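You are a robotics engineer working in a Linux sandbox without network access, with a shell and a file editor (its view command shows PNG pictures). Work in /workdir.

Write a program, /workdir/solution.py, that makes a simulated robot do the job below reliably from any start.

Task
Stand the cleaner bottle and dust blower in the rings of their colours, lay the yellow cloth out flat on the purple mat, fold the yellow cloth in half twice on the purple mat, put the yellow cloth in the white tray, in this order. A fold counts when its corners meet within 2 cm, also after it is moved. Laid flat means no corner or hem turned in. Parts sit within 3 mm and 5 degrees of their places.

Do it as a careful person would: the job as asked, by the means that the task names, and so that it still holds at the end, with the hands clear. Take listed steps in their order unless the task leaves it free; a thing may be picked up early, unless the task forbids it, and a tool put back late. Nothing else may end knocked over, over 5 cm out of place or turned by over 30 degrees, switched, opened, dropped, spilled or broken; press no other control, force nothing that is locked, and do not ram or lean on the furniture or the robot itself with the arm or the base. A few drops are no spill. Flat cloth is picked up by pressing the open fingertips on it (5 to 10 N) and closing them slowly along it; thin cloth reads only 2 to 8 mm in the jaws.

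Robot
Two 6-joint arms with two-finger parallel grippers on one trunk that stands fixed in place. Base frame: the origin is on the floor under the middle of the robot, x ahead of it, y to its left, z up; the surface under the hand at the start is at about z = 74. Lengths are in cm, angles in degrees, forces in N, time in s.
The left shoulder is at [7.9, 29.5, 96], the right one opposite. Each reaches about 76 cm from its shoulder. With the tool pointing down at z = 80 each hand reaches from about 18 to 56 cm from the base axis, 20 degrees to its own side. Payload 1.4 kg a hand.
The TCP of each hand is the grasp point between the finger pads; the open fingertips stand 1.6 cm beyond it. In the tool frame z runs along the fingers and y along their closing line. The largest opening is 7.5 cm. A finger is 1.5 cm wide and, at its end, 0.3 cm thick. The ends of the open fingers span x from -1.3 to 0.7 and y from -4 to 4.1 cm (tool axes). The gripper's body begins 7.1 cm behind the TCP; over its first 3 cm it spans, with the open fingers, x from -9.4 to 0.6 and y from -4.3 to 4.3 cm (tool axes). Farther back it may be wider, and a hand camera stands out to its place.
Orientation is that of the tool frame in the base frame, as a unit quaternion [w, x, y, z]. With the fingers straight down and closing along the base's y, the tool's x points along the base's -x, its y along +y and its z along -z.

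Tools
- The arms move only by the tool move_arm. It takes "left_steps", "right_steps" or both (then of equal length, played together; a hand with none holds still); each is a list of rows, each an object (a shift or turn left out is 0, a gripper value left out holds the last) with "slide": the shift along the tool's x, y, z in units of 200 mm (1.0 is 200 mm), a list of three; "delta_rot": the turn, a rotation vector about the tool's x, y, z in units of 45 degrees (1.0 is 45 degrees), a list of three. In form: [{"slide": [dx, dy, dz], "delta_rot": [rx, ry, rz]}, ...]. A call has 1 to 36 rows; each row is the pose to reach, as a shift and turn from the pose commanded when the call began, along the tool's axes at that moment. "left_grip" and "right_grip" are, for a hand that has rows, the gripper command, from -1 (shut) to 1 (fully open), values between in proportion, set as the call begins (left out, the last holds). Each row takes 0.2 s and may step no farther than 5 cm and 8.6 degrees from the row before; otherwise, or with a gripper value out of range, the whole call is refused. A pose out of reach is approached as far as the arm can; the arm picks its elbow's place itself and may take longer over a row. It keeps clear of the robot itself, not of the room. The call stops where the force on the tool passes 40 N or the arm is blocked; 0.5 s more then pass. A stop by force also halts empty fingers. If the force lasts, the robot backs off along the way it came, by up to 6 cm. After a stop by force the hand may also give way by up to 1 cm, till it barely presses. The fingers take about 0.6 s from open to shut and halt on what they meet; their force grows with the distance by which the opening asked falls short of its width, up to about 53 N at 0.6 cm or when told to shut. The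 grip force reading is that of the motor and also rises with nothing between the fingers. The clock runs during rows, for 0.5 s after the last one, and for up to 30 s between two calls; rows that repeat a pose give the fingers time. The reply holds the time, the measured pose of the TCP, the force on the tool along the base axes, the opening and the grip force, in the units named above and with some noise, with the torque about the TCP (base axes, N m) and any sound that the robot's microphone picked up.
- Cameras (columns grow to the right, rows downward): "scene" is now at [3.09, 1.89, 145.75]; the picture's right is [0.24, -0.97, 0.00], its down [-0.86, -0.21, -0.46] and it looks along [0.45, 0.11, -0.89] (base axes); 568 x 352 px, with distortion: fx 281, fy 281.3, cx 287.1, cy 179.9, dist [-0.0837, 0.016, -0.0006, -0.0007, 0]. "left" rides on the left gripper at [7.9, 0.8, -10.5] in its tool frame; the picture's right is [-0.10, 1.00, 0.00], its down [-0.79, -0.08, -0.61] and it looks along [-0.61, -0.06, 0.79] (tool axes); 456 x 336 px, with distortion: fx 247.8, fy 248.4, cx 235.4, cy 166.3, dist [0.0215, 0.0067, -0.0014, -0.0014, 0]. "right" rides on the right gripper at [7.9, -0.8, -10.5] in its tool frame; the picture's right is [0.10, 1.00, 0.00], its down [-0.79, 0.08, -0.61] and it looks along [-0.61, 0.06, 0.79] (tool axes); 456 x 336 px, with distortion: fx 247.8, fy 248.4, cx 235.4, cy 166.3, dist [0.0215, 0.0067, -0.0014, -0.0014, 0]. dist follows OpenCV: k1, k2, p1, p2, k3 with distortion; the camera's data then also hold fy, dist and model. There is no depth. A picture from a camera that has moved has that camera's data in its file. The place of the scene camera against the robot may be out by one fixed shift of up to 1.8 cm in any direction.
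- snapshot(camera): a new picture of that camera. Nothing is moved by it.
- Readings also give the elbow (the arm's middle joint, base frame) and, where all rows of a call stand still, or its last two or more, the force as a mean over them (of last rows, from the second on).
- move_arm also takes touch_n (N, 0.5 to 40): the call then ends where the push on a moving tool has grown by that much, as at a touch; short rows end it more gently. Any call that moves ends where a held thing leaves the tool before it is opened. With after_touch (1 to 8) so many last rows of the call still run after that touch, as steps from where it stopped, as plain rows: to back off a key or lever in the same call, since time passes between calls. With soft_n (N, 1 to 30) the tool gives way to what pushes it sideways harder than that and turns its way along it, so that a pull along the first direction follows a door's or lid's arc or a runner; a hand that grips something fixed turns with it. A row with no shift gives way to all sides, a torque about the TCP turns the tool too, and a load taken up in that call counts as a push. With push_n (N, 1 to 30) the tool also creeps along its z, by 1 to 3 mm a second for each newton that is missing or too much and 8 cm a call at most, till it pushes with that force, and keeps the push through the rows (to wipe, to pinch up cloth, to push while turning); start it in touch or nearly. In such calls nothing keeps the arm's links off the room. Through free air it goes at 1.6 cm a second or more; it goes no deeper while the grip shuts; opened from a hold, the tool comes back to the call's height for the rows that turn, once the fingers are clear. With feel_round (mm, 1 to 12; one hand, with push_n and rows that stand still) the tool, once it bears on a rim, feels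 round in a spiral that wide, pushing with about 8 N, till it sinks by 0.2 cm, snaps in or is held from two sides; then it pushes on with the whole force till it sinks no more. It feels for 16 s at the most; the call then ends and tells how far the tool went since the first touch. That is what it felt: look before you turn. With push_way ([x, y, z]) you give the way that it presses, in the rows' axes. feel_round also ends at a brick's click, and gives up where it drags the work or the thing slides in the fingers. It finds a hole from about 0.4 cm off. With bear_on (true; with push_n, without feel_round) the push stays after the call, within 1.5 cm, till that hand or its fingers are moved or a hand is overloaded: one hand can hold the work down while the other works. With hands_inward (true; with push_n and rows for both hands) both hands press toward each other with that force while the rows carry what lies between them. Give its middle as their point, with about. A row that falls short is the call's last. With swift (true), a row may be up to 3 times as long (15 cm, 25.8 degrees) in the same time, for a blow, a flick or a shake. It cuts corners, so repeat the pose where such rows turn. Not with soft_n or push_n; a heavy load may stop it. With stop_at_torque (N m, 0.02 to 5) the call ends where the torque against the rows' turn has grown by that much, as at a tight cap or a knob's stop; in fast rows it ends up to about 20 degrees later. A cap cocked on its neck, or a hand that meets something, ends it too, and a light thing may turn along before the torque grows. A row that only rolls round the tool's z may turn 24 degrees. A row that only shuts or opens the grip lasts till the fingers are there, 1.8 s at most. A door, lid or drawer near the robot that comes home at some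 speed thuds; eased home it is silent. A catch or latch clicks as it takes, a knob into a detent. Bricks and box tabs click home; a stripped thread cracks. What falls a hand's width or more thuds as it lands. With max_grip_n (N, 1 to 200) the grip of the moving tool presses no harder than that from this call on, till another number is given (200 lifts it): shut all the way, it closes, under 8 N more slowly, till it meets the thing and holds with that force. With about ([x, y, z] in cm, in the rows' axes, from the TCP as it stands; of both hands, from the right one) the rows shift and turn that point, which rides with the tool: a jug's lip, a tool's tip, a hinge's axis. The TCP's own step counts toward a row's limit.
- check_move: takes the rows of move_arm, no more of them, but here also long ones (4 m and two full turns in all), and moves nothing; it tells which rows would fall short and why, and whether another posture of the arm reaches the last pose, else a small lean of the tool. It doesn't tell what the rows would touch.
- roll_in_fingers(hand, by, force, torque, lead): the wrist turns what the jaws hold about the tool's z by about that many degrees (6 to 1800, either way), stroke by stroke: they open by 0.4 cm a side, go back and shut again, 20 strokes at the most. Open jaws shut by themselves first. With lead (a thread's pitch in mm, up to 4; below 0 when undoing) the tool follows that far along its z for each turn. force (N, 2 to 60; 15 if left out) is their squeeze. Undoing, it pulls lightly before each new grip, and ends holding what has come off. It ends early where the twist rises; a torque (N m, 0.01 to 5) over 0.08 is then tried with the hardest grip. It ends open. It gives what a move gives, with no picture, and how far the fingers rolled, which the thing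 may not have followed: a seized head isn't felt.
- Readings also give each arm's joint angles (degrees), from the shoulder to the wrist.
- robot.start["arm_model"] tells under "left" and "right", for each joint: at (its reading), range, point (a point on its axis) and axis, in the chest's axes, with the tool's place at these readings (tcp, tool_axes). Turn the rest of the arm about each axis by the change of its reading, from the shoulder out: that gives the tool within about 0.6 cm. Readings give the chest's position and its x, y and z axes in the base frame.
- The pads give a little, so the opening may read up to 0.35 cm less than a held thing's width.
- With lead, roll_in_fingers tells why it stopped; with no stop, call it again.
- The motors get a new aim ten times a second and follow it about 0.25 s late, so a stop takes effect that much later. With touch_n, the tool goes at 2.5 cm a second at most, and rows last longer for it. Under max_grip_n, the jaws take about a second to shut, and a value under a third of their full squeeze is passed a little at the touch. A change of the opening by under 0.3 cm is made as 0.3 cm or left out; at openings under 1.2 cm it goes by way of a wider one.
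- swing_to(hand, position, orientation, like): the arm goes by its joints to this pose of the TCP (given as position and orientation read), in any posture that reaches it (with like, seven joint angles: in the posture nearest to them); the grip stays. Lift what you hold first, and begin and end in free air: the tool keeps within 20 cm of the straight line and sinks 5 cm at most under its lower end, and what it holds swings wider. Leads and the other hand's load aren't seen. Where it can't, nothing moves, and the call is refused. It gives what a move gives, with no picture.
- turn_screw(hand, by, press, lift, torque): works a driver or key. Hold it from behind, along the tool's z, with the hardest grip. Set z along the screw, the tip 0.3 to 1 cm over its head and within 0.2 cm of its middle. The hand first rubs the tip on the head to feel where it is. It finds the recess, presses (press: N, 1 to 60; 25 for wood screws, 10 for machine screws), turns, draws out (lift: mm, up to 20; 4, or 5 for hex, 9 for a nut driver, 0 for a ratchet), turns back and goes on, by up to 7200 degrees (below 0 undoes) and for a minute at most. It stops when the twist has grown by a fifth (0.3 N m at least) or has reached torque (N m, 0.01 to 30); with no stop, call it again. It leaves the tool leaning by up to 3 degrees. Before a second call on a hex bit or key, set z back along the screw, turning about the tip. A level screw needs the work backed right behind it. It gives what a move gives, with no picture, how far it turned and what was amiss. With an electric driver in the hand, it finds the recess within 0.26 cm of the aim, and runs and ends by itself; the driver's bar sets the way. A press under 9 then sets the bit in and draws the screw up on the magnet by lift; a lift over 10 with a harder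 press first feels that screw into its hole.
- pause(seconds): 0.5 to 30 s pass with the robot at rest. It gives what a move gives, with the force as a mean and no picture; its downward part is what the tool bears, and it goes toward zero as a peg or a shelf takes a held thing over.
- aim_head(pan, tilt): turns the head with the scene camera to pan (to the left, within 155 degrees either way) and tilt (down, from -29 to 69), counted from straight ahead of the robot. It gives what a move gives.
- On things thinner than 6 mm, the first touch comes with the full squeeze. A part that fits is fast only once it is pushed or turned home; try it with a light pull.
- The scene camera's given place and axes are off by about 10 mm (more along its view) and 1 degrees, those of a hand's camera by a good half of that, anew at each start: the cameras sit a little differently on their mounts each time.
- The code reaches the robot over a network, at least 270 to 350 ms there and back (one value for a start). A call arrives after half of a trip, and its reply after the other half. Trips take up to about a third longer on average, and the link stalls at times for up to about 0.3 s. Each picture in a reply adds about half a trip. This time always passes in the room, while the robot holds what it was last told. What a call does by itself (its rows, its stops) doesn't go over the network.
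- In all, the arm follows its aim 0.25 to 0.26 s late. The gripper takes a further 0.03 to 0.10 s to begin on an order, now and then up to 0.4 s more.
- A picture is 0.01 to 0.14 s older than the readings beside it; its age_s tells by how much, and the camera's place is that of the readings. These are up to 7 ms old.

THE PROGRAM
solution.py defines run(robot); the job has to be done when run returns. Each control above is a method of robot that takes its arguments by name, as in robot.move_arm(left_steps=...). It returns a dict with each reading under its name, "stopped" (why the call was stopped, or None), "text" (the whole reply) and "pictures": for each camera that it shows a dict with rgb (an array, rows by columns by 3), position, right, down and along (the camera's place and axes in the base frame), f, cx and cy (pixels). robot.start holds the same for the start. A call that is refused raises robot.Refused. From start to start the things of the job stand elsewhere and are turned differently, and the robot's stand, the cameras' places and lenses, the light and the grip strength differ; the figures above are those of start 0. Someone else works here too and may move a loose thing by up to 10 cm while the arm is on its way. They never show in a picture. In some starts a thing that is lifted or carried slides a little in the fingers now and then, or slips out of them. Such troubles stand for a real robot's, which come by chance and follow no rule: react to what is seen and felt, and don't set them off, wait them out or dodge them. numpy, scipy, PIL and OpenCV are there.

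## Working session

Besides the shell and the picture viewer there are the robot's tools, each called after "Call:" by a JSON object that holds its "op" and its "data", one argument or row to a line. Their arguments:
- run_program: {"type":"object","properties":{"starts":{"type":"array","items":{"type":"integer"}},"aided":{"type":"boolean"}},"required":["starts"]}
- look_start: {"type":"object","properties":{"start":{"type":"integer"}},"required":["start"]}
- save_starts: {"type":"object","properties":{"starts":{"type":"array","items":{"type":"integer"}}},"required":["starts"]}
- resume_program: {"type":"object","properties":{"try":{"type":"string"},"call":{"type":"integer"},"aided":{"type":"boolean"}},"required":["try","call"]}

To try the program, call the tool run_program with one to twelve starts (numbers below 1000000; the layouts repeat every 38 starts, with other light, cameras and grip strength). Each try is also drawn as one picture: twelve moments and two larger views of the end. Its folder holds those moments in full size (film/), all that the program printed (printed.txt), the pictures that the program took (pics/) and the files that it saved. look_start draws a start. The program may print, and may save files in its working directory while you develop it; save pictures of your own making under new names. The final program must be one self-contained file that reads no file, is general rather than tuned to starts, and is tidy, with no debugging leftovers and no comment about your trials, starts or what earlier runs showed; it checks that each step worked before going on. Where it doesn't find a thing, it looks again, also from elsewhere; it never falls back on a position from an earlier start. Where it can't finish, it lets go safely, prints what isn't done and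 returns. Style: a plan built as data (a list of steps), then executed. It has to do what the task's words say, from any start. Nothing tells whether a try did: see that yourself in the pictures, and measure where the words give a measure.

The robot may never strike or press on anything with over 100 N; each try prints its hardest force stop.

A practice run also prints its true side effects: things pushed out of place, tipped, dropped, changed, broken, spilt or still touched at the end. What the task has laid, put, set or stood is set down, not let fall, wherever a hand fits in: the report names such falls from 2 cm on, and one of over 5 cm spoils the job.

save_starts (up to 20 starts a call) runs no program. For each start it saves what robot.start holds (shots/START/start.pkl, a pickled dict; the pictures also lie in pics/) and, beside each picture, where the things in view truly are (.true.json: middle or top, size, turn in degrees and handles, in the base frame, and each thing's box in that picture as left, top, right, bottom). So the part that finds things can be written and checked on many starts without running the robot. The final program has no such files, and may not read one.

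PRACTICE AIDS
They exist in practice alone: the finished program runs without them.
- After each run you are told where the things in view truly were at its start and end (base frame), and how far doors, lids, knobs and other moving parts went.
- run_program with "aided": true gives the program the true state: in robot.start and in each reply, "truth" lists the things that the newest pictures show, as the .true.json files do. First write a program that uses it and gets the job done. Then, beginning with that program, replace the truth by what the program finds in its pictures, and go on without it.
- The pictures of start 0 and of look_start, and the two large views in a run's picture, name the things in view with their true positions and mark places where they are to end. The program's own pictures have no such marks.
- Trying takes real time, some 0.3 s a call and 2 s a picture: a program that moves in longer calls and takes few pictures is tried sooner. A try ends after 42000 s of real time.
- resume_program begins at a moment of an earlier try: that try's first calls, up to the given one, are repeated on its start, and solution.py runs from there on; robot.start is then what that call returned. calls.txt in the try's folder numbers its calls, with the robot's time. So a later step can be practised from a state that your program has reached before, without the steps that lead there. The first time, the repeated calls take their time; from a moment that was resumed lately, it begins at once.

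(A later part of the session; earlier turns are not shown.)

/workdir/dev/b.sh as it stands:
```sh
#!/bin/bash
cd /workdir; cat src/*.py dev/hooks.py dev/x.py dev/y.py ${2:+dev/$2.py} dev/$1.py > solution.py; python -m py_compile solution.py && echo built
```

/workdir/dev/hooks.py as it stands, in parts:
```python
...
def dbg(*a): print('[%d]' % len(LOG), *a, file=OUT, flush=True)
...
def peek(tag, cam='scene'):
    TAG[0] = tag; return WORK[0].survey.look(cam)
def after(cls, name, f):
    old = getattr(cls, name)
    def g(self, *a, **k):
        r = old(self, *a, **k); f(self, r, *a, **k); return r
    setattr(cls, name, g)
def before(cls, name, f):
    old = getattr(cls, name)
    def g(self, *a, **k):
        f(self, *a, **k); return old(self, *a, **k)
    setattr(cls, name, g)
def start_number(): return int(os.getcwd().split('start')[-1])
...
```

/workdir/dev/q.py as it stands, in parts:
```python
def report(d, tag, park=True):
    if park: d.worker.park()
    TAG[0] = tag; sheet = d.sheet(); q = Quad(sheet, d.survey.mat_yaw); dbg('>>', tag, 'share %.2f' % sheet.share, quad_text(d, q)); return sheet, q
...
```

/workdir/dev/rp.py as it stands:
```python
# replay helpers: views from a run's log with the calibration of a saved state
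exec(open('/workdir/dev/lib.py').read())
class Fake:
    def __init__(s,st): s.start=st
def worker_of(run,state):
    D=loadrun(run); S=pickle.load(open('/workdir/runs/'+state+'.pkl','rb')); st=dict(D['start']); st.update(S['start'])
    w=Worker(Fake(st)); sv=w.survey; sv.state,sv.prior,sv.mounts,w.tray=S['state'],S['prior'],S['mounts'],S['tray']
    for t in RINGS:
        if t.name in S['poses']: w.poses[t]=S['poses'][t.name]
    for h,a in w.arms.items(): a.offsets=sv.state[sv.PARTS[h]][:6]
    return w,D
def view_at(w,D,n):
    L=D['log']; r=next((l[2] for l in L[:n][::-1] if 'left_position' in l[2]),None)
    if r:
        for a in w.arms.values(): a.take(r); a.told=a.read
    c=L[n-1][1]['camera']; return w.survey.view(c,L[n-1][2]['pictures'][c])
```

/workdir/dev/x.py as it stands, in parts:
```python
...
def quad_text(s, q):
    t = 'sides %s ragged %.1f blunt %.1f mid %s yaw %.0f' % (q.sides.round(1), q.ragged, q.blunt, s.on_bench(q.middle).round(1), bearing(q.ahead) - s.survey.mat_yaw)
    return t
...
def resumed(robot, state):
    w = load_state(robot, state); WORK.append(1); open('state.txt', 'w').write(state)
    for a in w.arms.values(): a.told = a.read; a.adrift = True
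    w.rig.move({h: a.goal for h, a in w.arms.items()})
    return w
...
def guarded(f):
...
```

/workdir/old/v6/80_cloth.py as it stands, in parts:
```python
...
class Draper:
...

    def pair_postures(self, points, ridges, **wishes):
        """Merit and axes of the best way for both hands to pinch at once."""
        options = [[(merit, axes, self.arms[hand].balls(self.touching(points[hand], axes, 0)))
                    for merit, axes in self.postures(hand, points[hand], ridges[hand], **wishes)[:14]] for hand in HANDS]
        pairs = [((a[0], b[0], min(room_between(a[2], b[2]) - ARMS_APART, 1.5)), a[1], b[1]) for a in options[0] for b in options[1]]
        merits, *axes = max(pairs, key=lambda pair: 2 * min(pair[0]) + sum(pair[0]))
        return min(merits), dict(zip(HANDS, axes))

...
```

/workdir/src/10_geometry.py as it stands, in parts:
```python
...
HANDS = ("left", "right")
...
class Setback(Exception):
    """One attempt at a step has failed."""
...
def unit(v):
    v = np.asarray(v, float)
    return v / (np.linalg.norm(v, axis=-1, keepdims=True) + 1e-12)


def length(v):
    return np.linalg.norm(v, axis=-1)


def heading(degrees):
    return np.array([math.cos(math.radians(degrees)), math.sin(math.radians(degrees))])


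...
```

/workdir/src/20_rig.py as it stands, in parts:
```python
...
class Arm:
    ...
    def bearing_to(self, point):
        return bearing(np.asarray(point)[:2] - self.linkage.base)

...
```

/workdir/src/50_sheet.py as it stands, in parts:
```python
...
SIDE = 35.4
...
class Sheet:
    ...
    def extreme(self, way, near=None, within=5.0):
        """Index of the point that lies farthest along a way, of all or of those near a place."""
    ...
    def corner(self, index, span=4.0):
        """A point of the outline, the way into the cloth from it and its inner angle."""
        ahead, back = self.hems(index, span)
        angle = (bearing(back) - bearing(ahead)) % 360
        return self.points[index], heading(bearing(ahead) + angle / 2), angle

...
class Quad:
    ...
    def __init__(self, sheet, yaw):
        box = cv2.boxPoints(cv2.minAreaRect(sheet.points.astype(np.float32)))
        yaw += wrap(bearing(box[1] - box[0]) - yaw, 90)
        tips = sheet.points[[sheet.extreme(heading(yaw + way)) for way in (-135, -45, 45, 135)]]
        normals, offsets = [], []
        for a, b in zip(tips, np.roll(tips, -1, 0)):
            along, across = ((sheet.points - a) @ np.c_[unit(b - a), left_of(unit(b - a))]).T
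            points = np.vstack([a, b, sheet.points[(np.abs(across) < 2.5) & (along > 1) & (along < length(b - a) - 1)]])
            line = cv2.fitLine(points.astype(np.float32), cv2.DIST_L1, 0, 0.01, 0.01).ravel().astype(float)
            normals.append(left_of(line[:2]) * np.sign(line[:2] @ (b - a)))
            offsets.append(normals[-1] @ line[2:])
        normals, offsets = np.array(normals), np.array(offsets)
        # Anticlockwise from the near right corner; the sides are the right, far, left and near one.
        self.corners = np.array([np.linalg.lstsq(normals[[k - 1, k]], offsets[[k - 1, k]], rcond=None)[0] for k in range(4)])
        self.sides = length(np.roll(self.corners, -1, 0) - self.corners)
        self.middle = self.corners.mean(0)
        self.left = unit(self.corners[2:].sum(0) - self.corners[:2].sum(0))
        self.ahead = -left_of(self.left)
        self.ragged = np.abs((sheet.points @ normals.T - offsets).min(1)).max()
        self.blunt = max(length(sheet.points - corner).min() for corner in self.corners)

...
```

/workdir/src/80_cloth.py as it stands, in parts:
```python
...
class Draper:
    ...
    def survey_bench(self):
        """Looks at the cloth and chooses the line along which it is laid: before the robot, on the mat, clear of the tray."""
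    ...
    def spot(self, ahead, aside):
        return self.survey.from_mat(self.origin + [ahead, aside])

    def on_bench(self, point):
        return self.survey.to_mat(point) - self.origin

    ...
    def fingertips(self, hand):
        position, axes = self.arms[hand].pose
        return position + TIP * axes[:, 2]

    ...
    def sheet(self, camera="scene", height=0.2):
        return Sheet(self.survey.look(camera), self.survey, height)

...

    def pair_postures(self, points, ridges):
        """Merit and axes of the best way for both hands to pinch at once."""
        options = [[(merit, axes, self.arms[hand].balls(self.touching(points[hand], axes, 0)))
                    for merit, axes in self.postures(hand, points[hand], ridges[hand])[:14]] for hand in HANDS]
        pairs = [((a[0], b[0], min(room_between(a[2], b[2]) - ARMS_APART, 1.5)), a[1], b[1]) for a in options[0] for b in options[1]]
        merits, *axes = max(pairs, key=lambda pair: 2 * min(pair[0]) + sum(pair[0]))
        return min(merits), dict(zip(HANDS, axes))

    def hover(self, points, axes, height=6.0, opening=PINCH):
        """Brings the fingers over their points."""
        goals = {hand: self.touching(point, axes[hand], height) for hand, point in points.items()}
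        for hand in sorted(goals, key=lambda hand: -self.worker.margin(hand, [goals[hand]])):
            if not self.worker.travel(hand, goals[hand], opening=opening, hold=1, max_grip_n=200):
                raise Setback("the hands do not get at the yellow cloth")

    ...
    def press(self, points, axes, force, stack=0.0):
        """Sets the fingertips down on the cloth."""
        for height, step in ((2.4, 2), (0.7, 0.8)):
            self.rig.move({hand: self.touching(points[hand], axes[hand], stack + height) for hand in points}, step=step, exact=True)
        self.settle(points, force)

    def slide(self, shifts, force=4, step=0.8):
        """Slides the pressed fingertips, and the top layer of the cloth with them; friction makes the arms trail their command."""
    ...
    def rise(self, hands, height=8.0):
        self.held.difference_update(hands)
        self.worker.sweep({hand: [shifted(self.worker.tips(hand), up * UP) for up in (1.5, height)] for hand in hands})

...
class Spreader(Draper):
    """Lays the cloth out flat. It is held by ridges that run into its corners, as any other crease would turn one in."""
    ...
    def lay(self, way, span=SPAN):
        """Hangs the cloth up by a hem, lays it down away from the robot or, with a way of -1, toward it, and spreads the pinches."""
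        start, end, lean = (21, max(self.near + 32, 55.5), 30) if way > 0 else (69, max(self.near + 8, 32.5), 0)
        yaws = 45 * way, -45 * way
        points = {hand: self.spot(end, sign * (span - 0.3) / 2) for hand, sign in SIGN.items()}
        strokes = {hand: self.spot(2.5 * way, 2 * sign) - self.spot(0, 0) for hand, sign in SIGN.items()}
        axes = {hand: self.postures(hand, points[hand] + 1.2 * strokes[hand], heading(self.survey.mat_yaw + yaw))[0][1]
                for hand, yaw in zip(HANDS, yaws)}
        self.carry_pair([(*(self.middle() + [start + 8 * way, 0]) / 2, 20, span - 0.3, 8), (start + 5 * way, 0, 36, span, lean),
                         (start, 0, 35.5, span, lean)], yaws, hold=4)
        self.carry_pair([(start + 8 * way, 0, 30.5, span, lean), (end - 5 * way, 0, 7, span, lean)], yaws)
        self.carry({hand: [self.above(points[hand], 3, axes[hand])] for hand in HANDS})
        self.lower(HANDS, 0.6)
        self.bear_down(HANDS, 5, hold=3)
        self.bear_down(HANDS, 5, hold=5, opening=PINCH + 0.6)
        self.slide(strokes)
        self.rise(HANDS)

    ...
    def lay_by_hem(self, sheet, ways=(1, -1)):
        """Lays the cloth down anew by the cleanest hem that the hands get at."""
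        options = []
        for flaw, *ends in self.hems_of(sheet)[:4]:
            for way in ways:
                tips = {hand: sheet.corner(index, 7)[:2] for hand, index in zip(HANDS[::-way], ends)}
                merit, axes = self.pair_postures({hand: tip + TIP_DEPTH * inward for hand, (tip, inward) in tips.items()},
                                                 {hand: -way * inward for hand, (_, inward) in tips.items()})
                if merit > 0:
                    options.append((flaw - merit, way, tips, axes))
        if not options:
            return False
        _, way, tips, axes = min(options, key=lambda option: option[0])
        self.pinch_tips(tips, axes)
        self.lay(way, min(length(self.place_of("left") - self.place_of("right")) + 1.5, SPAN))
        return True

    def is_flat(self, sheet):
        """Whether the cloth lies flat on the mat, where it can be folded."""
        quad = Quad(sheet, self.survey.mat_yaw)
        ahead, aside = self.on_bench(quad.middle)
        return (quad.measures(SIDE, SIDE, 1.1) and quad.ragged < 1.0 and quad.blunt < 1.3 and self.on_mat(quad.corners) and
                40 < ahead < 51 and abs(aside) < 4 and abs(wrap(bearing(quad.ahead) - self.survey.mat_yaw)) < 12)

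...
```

View /workdir/view/a.png

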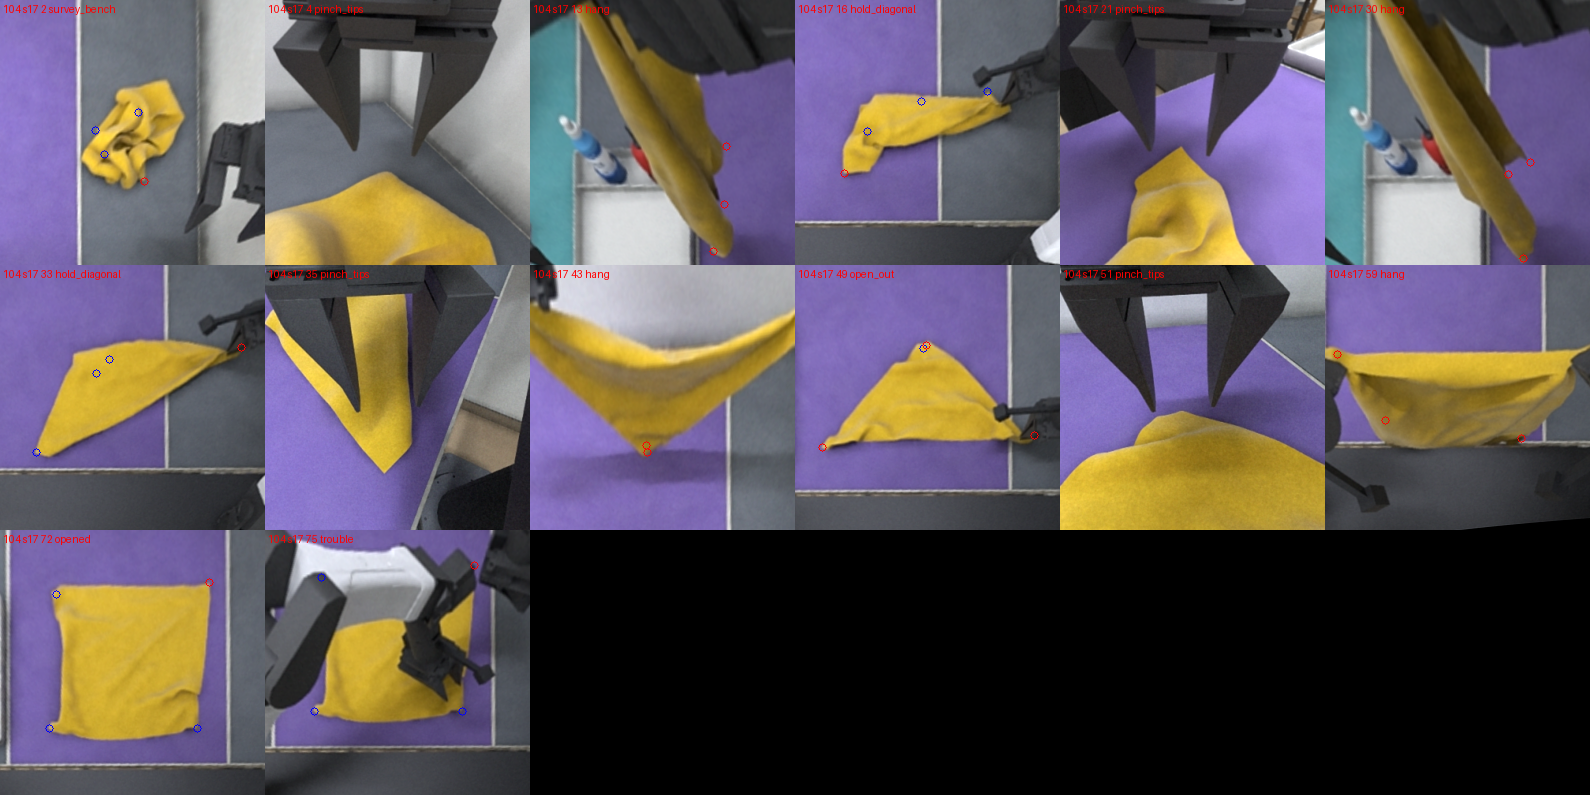

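```bash
cd /workdir && python dev/tv.py x2 c3 mark w24 104_start17:33,49,51,72,35,21
```

```text
(no output)
```

View /workdir/view/a.png

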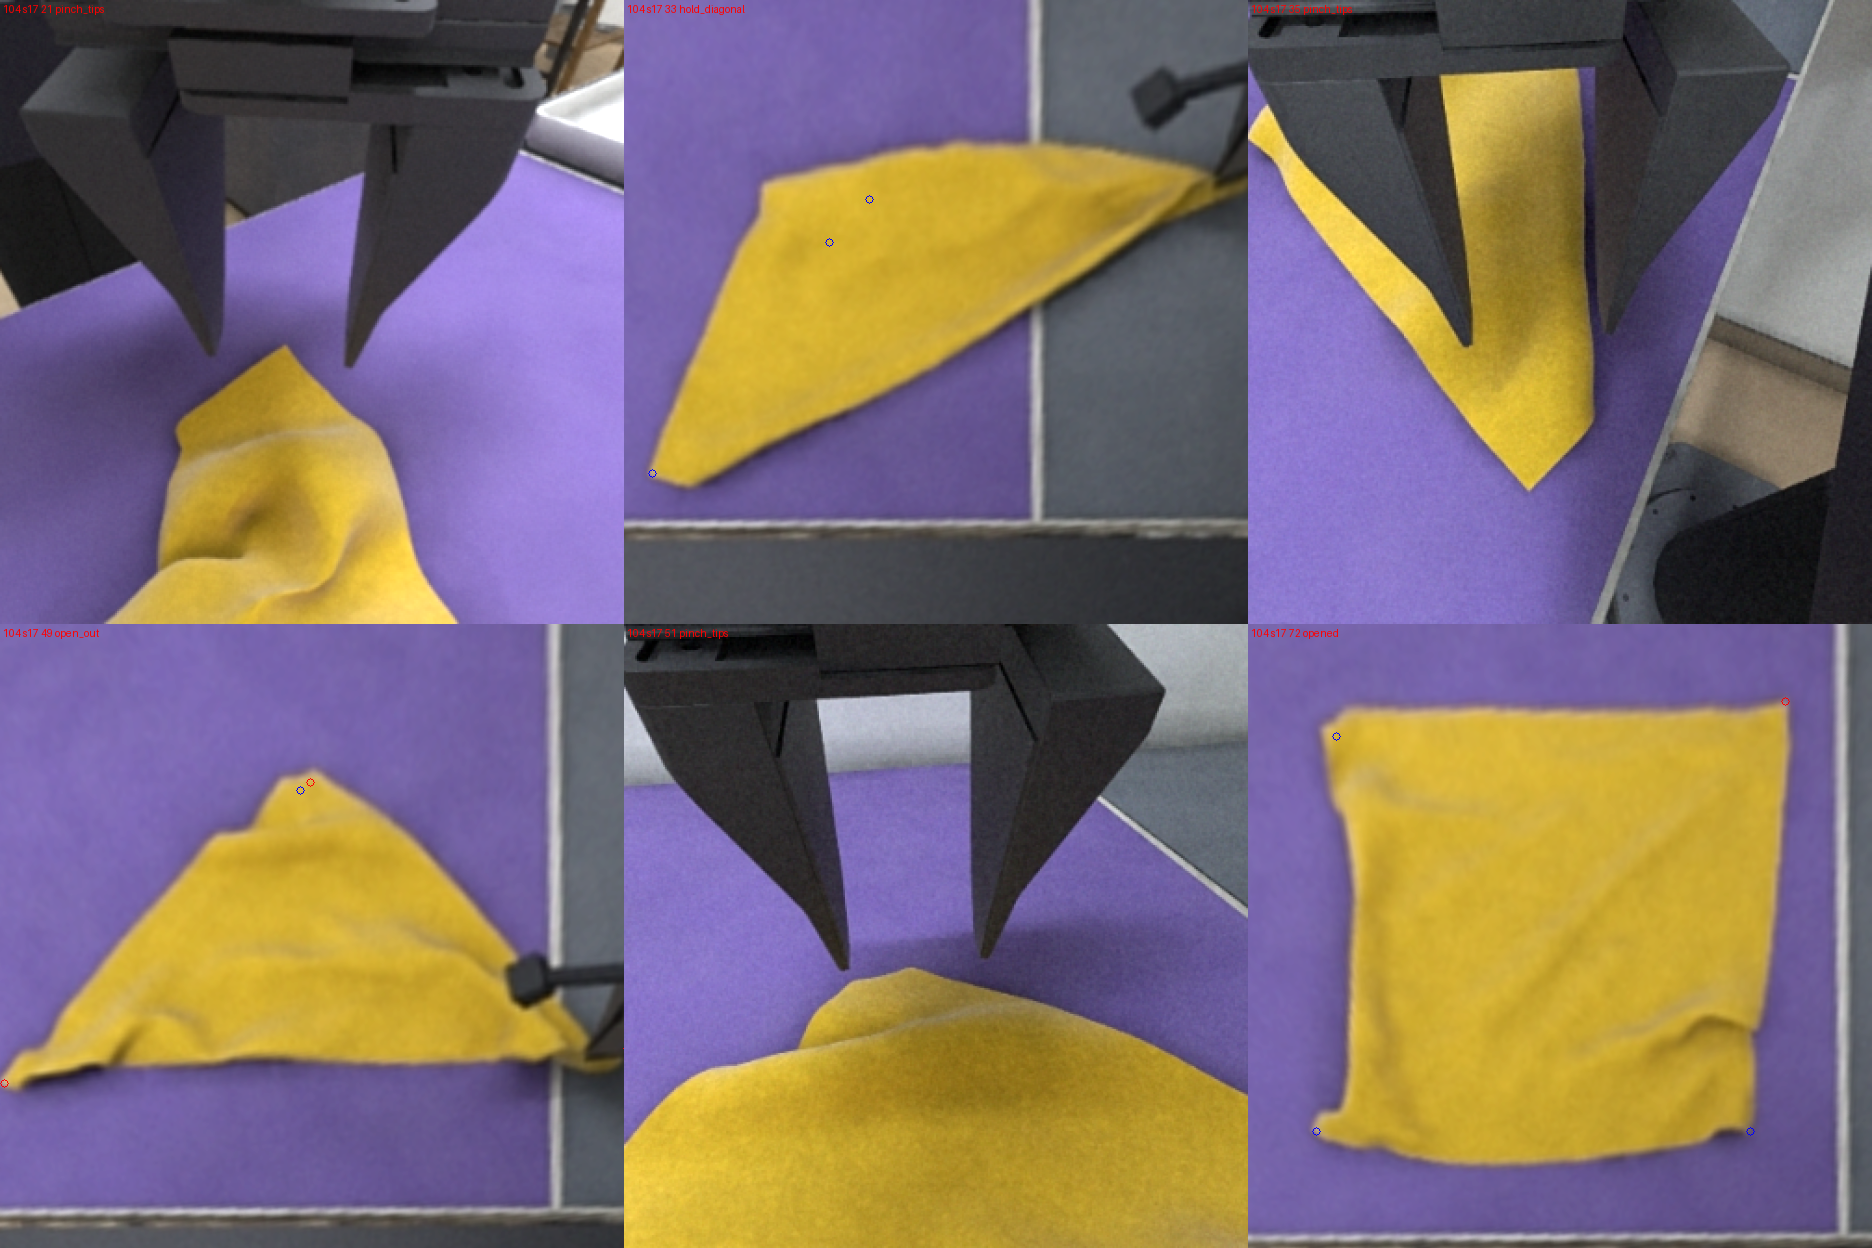

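```bash
cd /workdir && for r in 097 098 099; do cut -c1-200 runs/${r}_start17/dbg.txt; done;  python dev/tv.py x1.2 c5 mark w24 098_start17
```

```text
[2]   <survey_bench> t=263 open 0.75 top 2.9 (62.1 -18.5 0.6) (60.0 13.7 0.6) (43.7 22.8 0.1) (35.5 -11.6 0.1) sides [32.3 18.7 35.4 27.4]
[2]    hems 0.0:[43. 23.]-[ 36. -11.] 2.8:[ 64. -17.]-[66. 17.] 3.7:[ 68. -15.]-[66. 17.]
[2]    merit 1.5
[5]    shift [0.49 0.67]
[6]    shift [-0.4   0.02]
[12]    pinched left [46.5 20.8] yaw -106 lean 8 gap 0.29 right [39.1 -9.6] yaw 80 lean 8 gap 0.26
[15]   <hang> t=294 open 0.10 top 38.4 (69.8 -18.3 6.4) (69.1 15.8 7.5) (67.5 16.4 35.5) (67.8 -18.2 34.7) sides [34.1 28.1 34.6 28.4]
[30]   <laid> t=325 open 0.92 top 3.0 (60.6 -22.0 0.1) (64.2 13.2 0.1) (29.0 16.8 0.1) (28.2 -17.8 0.1) sides [35.3 35.4 34.6 32.7]
[30] >> laid share 0.92 sides [31.1 35.2 34.5 35.8] ragged 1.9 blunt 0.6 mid [46.5 -2. ] yaw -2
[30]    posture left 1.5 (0, 5)
[32]    posture right 1.5 (0, 5)
[35] == END t=338
[2]   <survey_bench> t=263 open 0.75 top 2.9 (62.1 -18.5 0.6) (60.0 13.7 0.6) (43.7 22.8 0.1) (35.5 -11.6 0.1) sides [32.3 18.7 35.4 27.4]
[2]    hems 0.0:[44. 23.]-[ 36. -11.] 2.8:[ 64. -17.]-[66. 17.] 3.6:[ 68. -15.]-[66. 17.]
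[2]    merit 1.5
[5]    shift [0.23 0.5 ]
[6]    shift [-0.5   0.08]
[12]    STOPPED stopped in row 2 (right hand): the held thing left the tool; the commanded pose is now the measured one
[20]    pinched left [45.5 20.4] yaw -61 lean 8 gap 0.23 right [38.4 -9. ] yaw 36 lean 8 gap 0.23
[23]   <hang> t=306 open 0.13 top 39.8 (69.2 -16.4 7.1) (69.2 17.7 10.7) (65.1 15.3 35.8) (65.1 -15.8 35.4) sides [34.3 25.5 31.1 28.6]
[38]   <laid> t=334 open 0.98 top 1.0 (65.7 -18.7 0.1) (66.4 16.8 0.1) (31.9 17.8 0.3) (31.0 -17.6 0.2) sides [35.5 34.5 35.4 34.7]
[38] >> laid share 0.99 sides [35.5 35.2 34.6 35.7] ragged 0.7 blunt 0.9 mid [49.2  0.4] yaw -1
[38]    posture left 1.5 (0, 5)
[40]    posture right 1.5 (0, 5)
[43] == END t=347
[2]   <survey_bench> t=263 open 0.75 top 2.9 (62.1 -18.5 0.6) (60.0 13.7 0.6) (43.7 22.8 0.1) (35.5 -11.6 0.1) sides [32.3 18.7 35.4 27.4]
[2]    hems 0.0:[44. 23.]-[ 36. -11.] 2.8:[ 64. -17.]-[66. 17.] 3.6:[ 68. -15.]-[66. 17.]
[2]    merit 1.5
[5]    shift [0.27 0.3 ]
[6]    shift [-0.42  0.01]
[12]    pinched left [44.3 19.8] yaw -16 lean 8 gap 0.26 right [37.5 -8.2] yaw -9 lean 8 gap 0.26
[15]   <hang> t=293 open 0.13 top 38.8 (67.7 -19.8 7.6) (68.3 14.7 7.5) (67.6 11.2 34.7) (67.5 -13.7 34.5) sides [34.5 27.4 24.9 27.6]
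[30]   <laid> t=320 open 0.92 top 1.9 (66.1 -19.1 0.1) (65.9 15.7 0.2) (32.8 18.1 1.2) (32.7 -16.8 0.1) sides [34.8 33.2 34.9 33.5]
[30] >> laid share 0.94 sides [34.4 34.5 34.2 34.3] ragged 0.6 blunt 0.8 mid [49.6  0. ] yaw 1
[30]    posture left 1.5 (0, 5)
[32]    posture right 1.5 (0, 5)
[35] == END t=334
```

View /workdir/view/a.png

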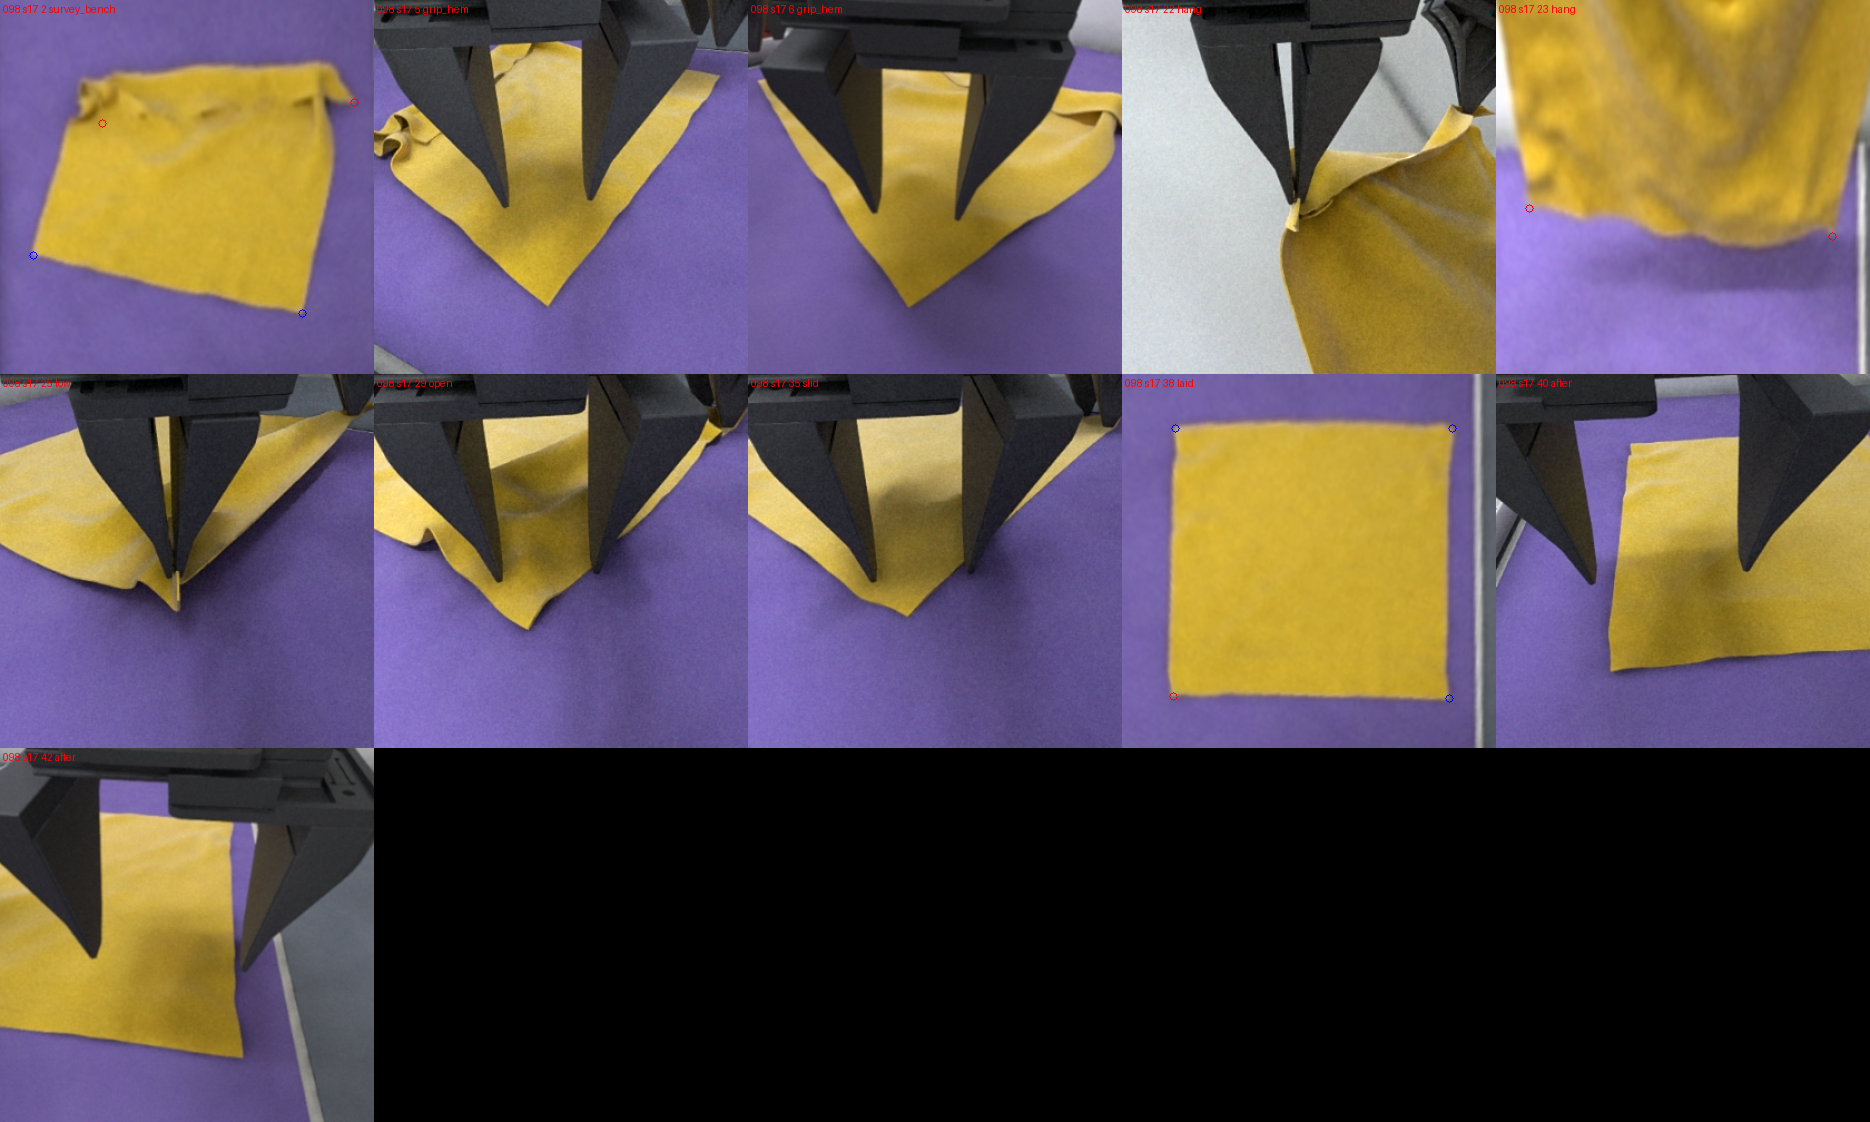

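```bash
cd /workdir && python - <<'E'
s=open('src/80_cloth.py').read()
s=s.replace('''            for way in ways:
                tips = {hand: sheet.corner(index, 7)[:2] for hand, index in zip(HANDS[::-way], ends)}
''','''            for way in ways:
                if way * unit(np.diff(self.on_bench(sheet.points[ends]), axis=0))[0, 1] < 0.6:
                    continue
                tips = {hand: sheet.corner(index, 7)[:2] for hand, index in zip(HANDS[::-way], ends)}
''')
open('src/80_cloth.py','w').write(s)
E
cat > dev/e67.py <<'E'
def go(robot):
    w = resumed(robot, '089_start%d/stood' % start_number()); d = Spreader(w); sheet = d.survey_bench()
    def hang(s, r, ways, **k):
        if k.get('hold'): peek('hang')
    after(Draper, 'carry', hang)
    for way in (-1, 1, -1):
        d.lay_by_hem(sheet, (way,)); sheet, q = report(d, 'laid%d' % way)
run = guarded(go)
E
dev/b.sh e67 q
```

```text
built
```

Call:
{"op": "resume_program", "data": {
  "try": "089_start17",
  "call": 126,
  "aided": true
}}

```text
start 17: the program ran to its end; ended at 441 s after 77 calls; force stops 0; side effects: none; picture: runs/105_start17/film.png
truly, at the start (base frame, cm): blue screen cleaner bottle middle [48.7, -5.1, 81.2], turned -162.0 degrees; red dust blower middle [48.8, 9.2, 80.4], turned 52.0 degrees; yellow cloth middle [52.7, -32.6, 75.7], its own corners [[50.0, -27.2, 74.1], [43.7, -36.0, 74.3], [59.5, -34.9, 74.1], [55.4, -25.3, 74.1]], 26% lying open; purple mat top [54.6, 3.6, 74.0], turned -90.0 degrees; white tray top [36.8, 41.9, 74.4], turned -90.0 degrees; white tray middle [40.6, 41.9, 75.8], turned -90.0 degrees; red-taped hard disk middle [37.6, 69.8, 79.6], turned -90.0 degrees; disk holder middle [37.6, 69.8, 75.6], turned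 -90.0 degrees; hard disk middle [37.6, 83.2, 80.4], turned -90.0 degrees
truly, at the end (base frame, cm): blue screen cleaner bottle middle [53.0, 47.0, 81.6], turned -99.0 degrees; red dust blower middle [53.1, 36.8, 80.8], turned 82.0 degrees; yellow cloth middle [43.3, 1.8, 74.5], its own corners [[62.4, -13.0, 74.1], [57.7, 19.8, 74.1], [24.6, 16.1, 75.1], [27.5, -17.3, 74.1]], 88% lying open; purple mat top [54.6, 3.6, 74.0], turned -90.0 degrees; white tray top [36.8, 41.9, 74.4], turned -90.0 degrees; white tray middle [40.6, 41.9, 75.8], turned -90.0 degrees; red-taped hard disk middle [37.6, 69.8, 79.6], turned -90.0 degrees; disk holder middle [37.6, 69.8, 75.6], turned -90.0 degrees
```

```bash
cd /workdir && cat runs/105*/dbg.txt | cut -c1-220; python dev/tv.py x1.2 c4 mark w24 105_start17
```

```text
[2]   <survey_bench> t=263 open 0.75 top 2.9 (62.1 -18.5 0.6) (60.0 13.7 0.6) (43.7 22.8 0.1) (35.5 -11.6 0.1) sides [32.3 18.7 35.4 27.4]
[2]    hems 0.0:[43. 23.]-[ 36. -11.] 2.8:[ 64. -17.]-[66. 17.] 3.7:[ 68. -15.]-[66. 17.]
[12]    pinched left [45.6 20.4] yaw -59 lean 8 gap 0.23 right [38.5 -9.2] yaw 34 lean 8 gap 0.23
[12] -- lay (-1, 27.90) t=286
[14]   <hang> t=293 open 0.14 top 37.9 (69.4 -14.4 2.6) (75.4 15.4 8.5) (66.6 13.5 33.2) (65.9 -16.2 34.6) sides [31.  26.3 29.7 32.2]
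[27]   <laid-1> t=320 open 0.89 top 3.2 (63.5 -16.0 0.1) (53.9 17.4 0.4) (28.2 16.1 0.5) (27.9 -19.1 0.4) sides [34.8 25.7 35.2 35.8]
[27] >> laid-1 share 0.90 sides [37.5 33.4 29.1 36. ] ragged 1.5 blunt 1.8 mid [44.6 -0.1] yaw 6
[27]    hems 0.0:[28. 16.]-[ 28. -19.] 0.0:[ 28. -19.]-[ 64. -15.] 1.3:[ 64. -15.]-[55. 17.]
[37]    pinched right [ 61.2 -12.6] yaw -40 lean 38 gap 0.21 left [52.9 15.5] yaw 60 lean 8 gap 0.34
[37] -- lay (1, 27.90) t=344
[39]   <hang> t=351 open 0.16 top 38.0 (23.0 -16.4 33.8) (23.2 15.2 36.8) (27.7 18.5 12.2) (18.2 -12.1 2.5) sides [31.7 25.2 33.5 31.9]
[52]   <laid1> t=382 open 0.82 top 3.2 (58.4 -19.2 0.1) (61.6 15.7 0.1) (38.5 19.2 0.1) (25.4 -12.1 0.5) sides [35.  23.3 33.9 33.7]
[52] >> laid1 share 0.83 sides [34.8 35.8 25.6 34.3] ragged 0.9 blunt 1.0 mid [45.3  1.7] yaw -11
[52]    hems 0.0:[36. 21.]-[ 26. -12.] 0.0:[ 59. -18.]-[61. 16.] 0.0:[ 26. -12.]-[ 59. -18.]
[62]    pinched left [37.9 17.5] yaw -59 lean 8 gap 0.26 right [28.4 -9.9] yaw 32 lean 0 gap 0.26
[62] -- lay (-1, 27.90) t=406
[64]   <hang> t=414 open 0.16 top 37.5 (67.1 -12.1 3.2) (69.6 16.9 10.4) (67.9 15.1 30.9) (65.4 -15.9 34.7) sides [30.  20.6 31.3 31.8]
[77]   <laid-1> t=440 open 0.88 top 2.6 (61.4 -13.5 0.1) (57.0 19.3 0.1) (23.9 15.9 1.1) (26.5 -17.5 0.1) sides [33.1 33.3 33.5 35.2]
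[77] >> laid-1 share 0.89 sides [36.  31.7 31.6 34.6] ragged 1.3 blunt 0.6 mid [42.8  1.4] yaw 5
[77] == END t=440
```

View /workdir/view/a.png

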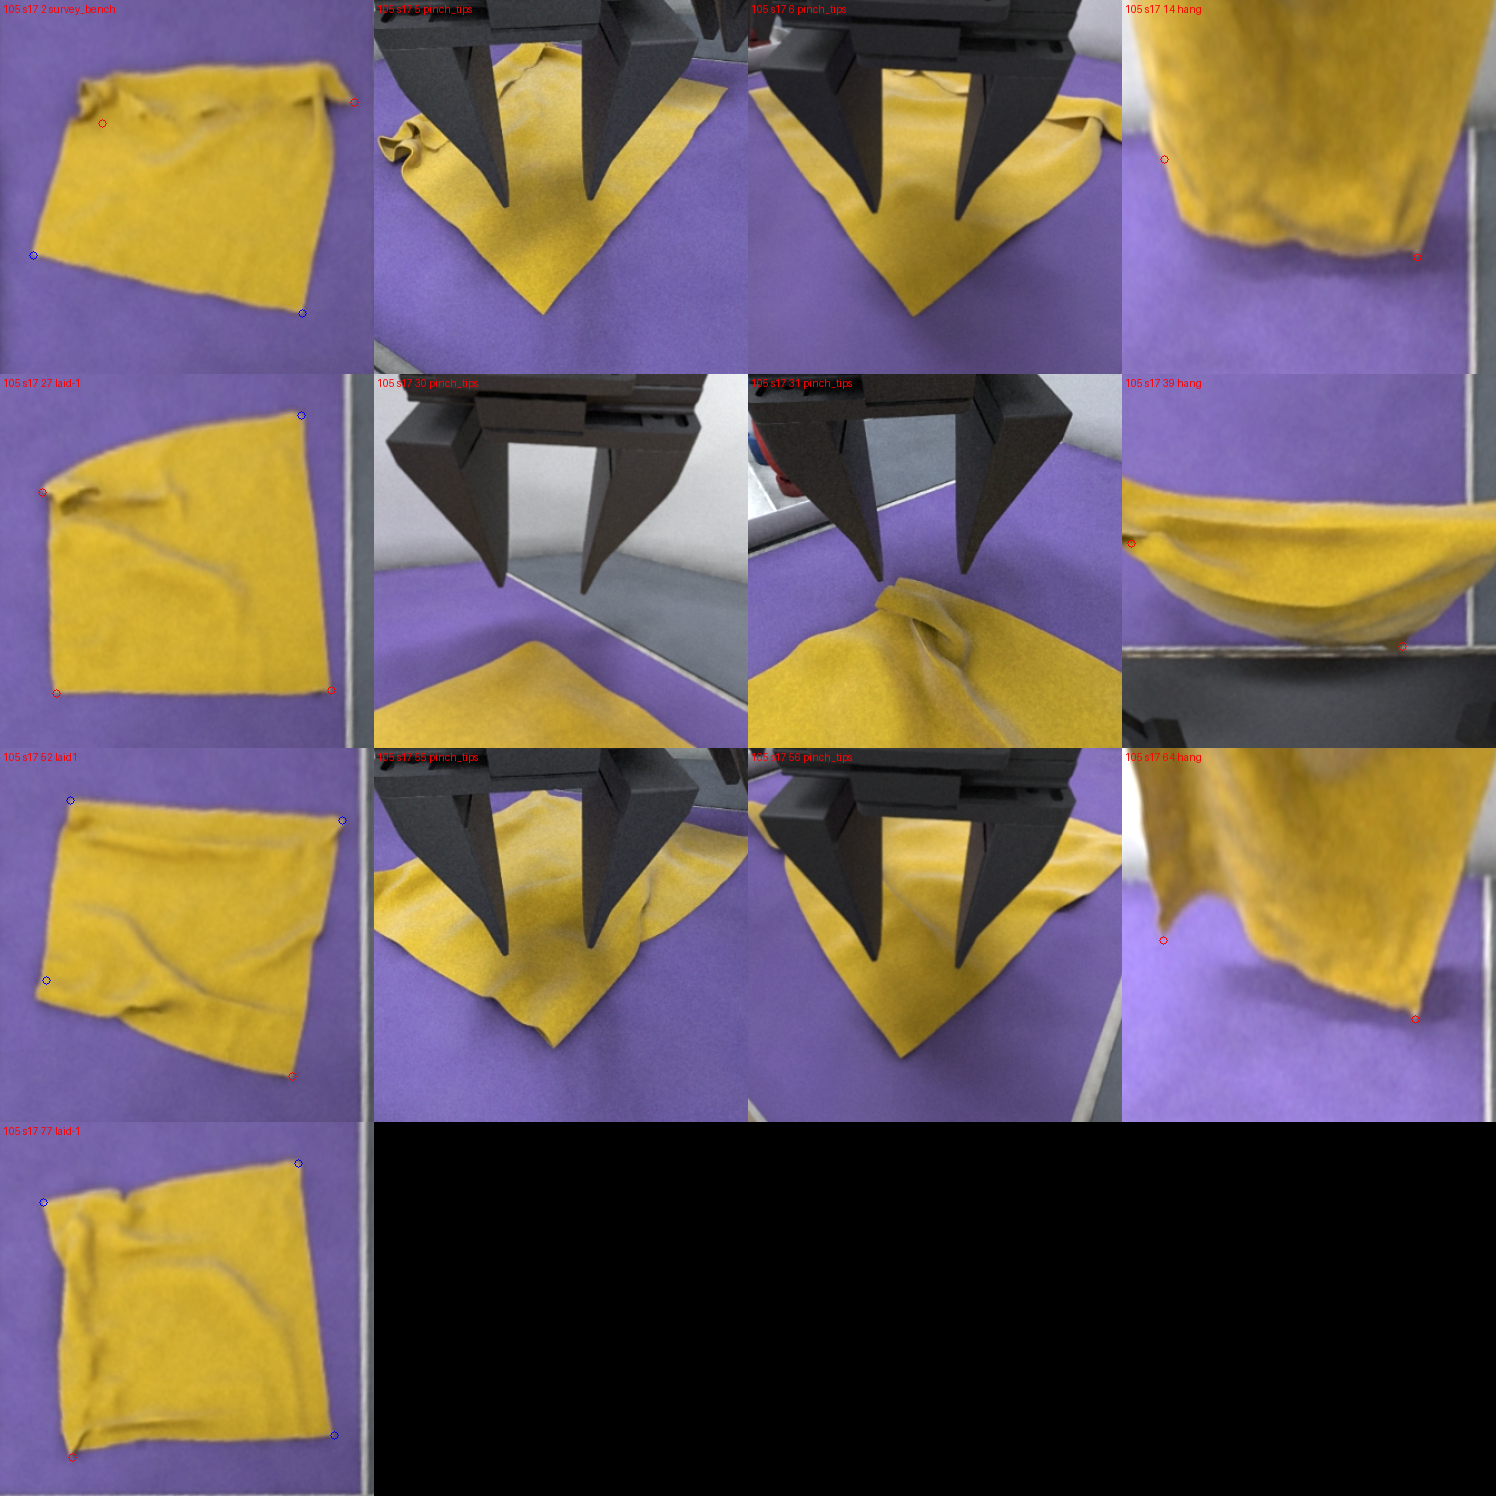

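```bash
cd /workdir && python - <<'E'
s=open('src/80_cloth.py').read()
a=s.index("    def is_flat(self")
s=s[:a]+'''    def square_for(self, tips):
        """The corners of the flat cloth in a good place, as near to most of these tips as can be."""
        model, weights = SIDE / 2 * np.array([-1 - 1j, 1 - 1j, 1 + 1j, -1 + 1j]), np.ones(4)
        tips = self.on_bench(tips) @ [1, 1j]
        for _ in range(12):
            middle, centre = np.average([tips, model], 1, weights)
            spin = np.exp(1j * np.clip(np.angle(weights @ ((tips - middle) * np.conj(model - centre))), -0.13, 0.13))
            square = middle + (model - centre) * spin
            weights = 1 / np.maximum(np.abs(square - tips), 0.4)
        square = np.c_[square.real, square.imag]
        low, high = square.min(0), square.max(0)
        square += np.minimum([66, min(self.tray_side - 1.5, SIDE / 2 + 4)] - high, 0)
        square += np.maximum([max(self.near + 1.2, 24), max(self.mat_side + 1, -SIDE / 2 - 4)] - square.min(0), 0)
        return np.array([self.spot(*corner) for corner in square])

    def stretch(self, tips):
        """Presses on two corners and draws them to where they belong, which pulls the pleats out between them."""
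        square = self.square_for(tips)
        outward = unit(square - square.mean(0))
        points, shifts = tips - 2.8 * outward, square + 0.5 * outward - tips
        gains = (shifts * outward).sum(1) + 0.5 * length(shifts)
        pairs = [[3, 0], [2, 1], [2, 3], [0, 1], [2, 0], [3, 1]]
        pairs.sort(key=lambda pair: -gains[pair].sum() - length(np.diff(square[pair], axis=0)) + length(np.diff(tips[pair], axis=0)))
        for pair in pairs:
            ends = dict(zip(HANDS, (points + shifts)[pair]))
            ways = {hand: heading(self.arms[hand].bearing_to(end)) for hand, end in ends.items()}
            merit, axes = self.pair_postures(ends, ways, twists=(0, 25, -25, 50, -50))
            if merit > 0:
                self.hover(dict(zip(HANDS, points[pair])), axes, 5, 0)
                self.press(dict(zip(HANDS, points[pair])), axes, 4, 0.3)
                self.slide(dict(zip(HANDS, shifts[pair])))
                return self.rise(HANDS, 6)
        raise Setback("no hand gets at the yellow cloth")

'''+s[a:]
s=s.replace("def pair_postures(self, points, ridges):","def pair_postures(self, points, ridges, **wishes):").replace("ridges[hand])[:14]","ridges[hand], **wishes)[:14]")
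s=s.replace('''(start + 5 * way, 0, 36, span, lean),
                         (start, 0, 35.5, span, lean)]''','''(start + 7 * way, 0, 38, span, lean),
                         (start, 0, 37, span, lean)]''').replace("[(start + 8 * way, 0, 30.5, span, lean)","[(start + 6 * way, 0, 30.5, span, lean)").replace("(69, max(self.near + 8, 32.5), 0)","(68, max(self.near + 8, 32.5), 8)")
open('src/80_cloth.py','w').write(s)
s=open('src/50_sheet.py').read()
s=s.replace('''        tips = sheet.points[[sheet.extreme(heading(yaw + way)) for way in (-135, -45, 45, 135)]]
''','''        indices = [sheet.extreme(heading(yaw + way)) for way in (-135, -45, 45, 135)]
        self.tips = tips = sheet.points[indices]
        self.angles = np.array([sheet.corner(index, 3)[2] for index in indices])
''')
open('src/50_sheet.py','w').write(s)
x=open('dev/x.py').read()
x=x.replace("t = 'sides %s ragged","t = 'ang %s tipsides %s ' % (q.angles.round(), length(q.tips - np.roll(q.tips, -1, 0)).round(1)) + 'sides %s ragged")
x+='''before(Draper, 'slide', lambda s, shifts, *a, **k: dbg('   slide', *['%s %s by %s' % (h, s.on_bench(s.fingertips(h)).round(), v.round(1)) for h, v in shifts.items()]))
'''
open('dev/x.py','w').write(x)
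E
cat > dev/e68.py <<'E'
def go(robot):
    w = resumed(robot, '089_start%d/stood' % start_number()); d = Spreader(w); d.survey_bench(); sheet, q = report(d, 'begin')
    for i in range(5):
        d.stretch(q.tips); sheet, q = report(d, 'pull%d' % i)
        if d.is_flat(sheet): break
run = guarded(go)
E
dev/b.sh e68 q
```

```text
built
```

Call:
{"op": "resume_program", "data": {
  "try": "105_start17",
  "call": 203,
  "aided": true
}}

```text
start 17: the program ran to its end; ended at 579 s after 74 calls; force stops 0; side effects: none; picture: runs/106_start17/film.png
truly, at the start (base frame, cm): blue screen cleaner bottle middle [48.7, -5.1, 81.2], turned -162.0 degrees; red dust blower middle [48.8, 9.2, 80.4], turned 52.0 degrees; yellow cloth middle [52.7, -32.6, 75.7], its own corners [[50.0, -27.2, 74.1], [43.7, -36.0, 74.3], [59.5, -34.9, 74.1], [55.4, -25.3, 74.1]], 26% lying open; purple mat top [54.6, 3.6, 74.0], turned -90.0 degrees; white tray top [36.8, 41.9, 74.4], turned -90.0 degrees; white tray middle [40.6, 41.9, 75.8], turned -90.0 degrees; red-taped hard disk middle [37.6, 69.8, 79.6], turned -90.0 degrees; disk holder middle [37.6, 69.8, 75.6], turned -90.0 degrees; hard disk middle [37.6, 83.2, 80.4], turned -90.0 degrees
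truly, at the end (base frame, cm): blue screen cleaner bottle middle [53.0, 47.0, 81.6], turned -99.0 degrees; red dust blower middle [53.1, 36.8, 80.8], turned 82.0 degrees; yellow cloth middle [47.0, 2.8, 74.2], its own corners [[66.1, -12.9, 74.1], [63.5, 20.0, 74.1], [28.5, 18.7, 74.7], [30.9, -16.3, 74.1]], 94% lying open; purple mat top [54.6, 3.6, 74.0], turned -90.0 degrees; white tray top [36.8, 41.9, 74.4], turned -90.0 degrees; white tray middle [40.6, 41.9, 75.8], turned -90.0 degrees; red-taped hard disk middle [37.6, 69.8, 79.6], turned -90.0 degrees; disk holder middle [37.6, 69.8, 75.6], turned -90.0 degrees
```

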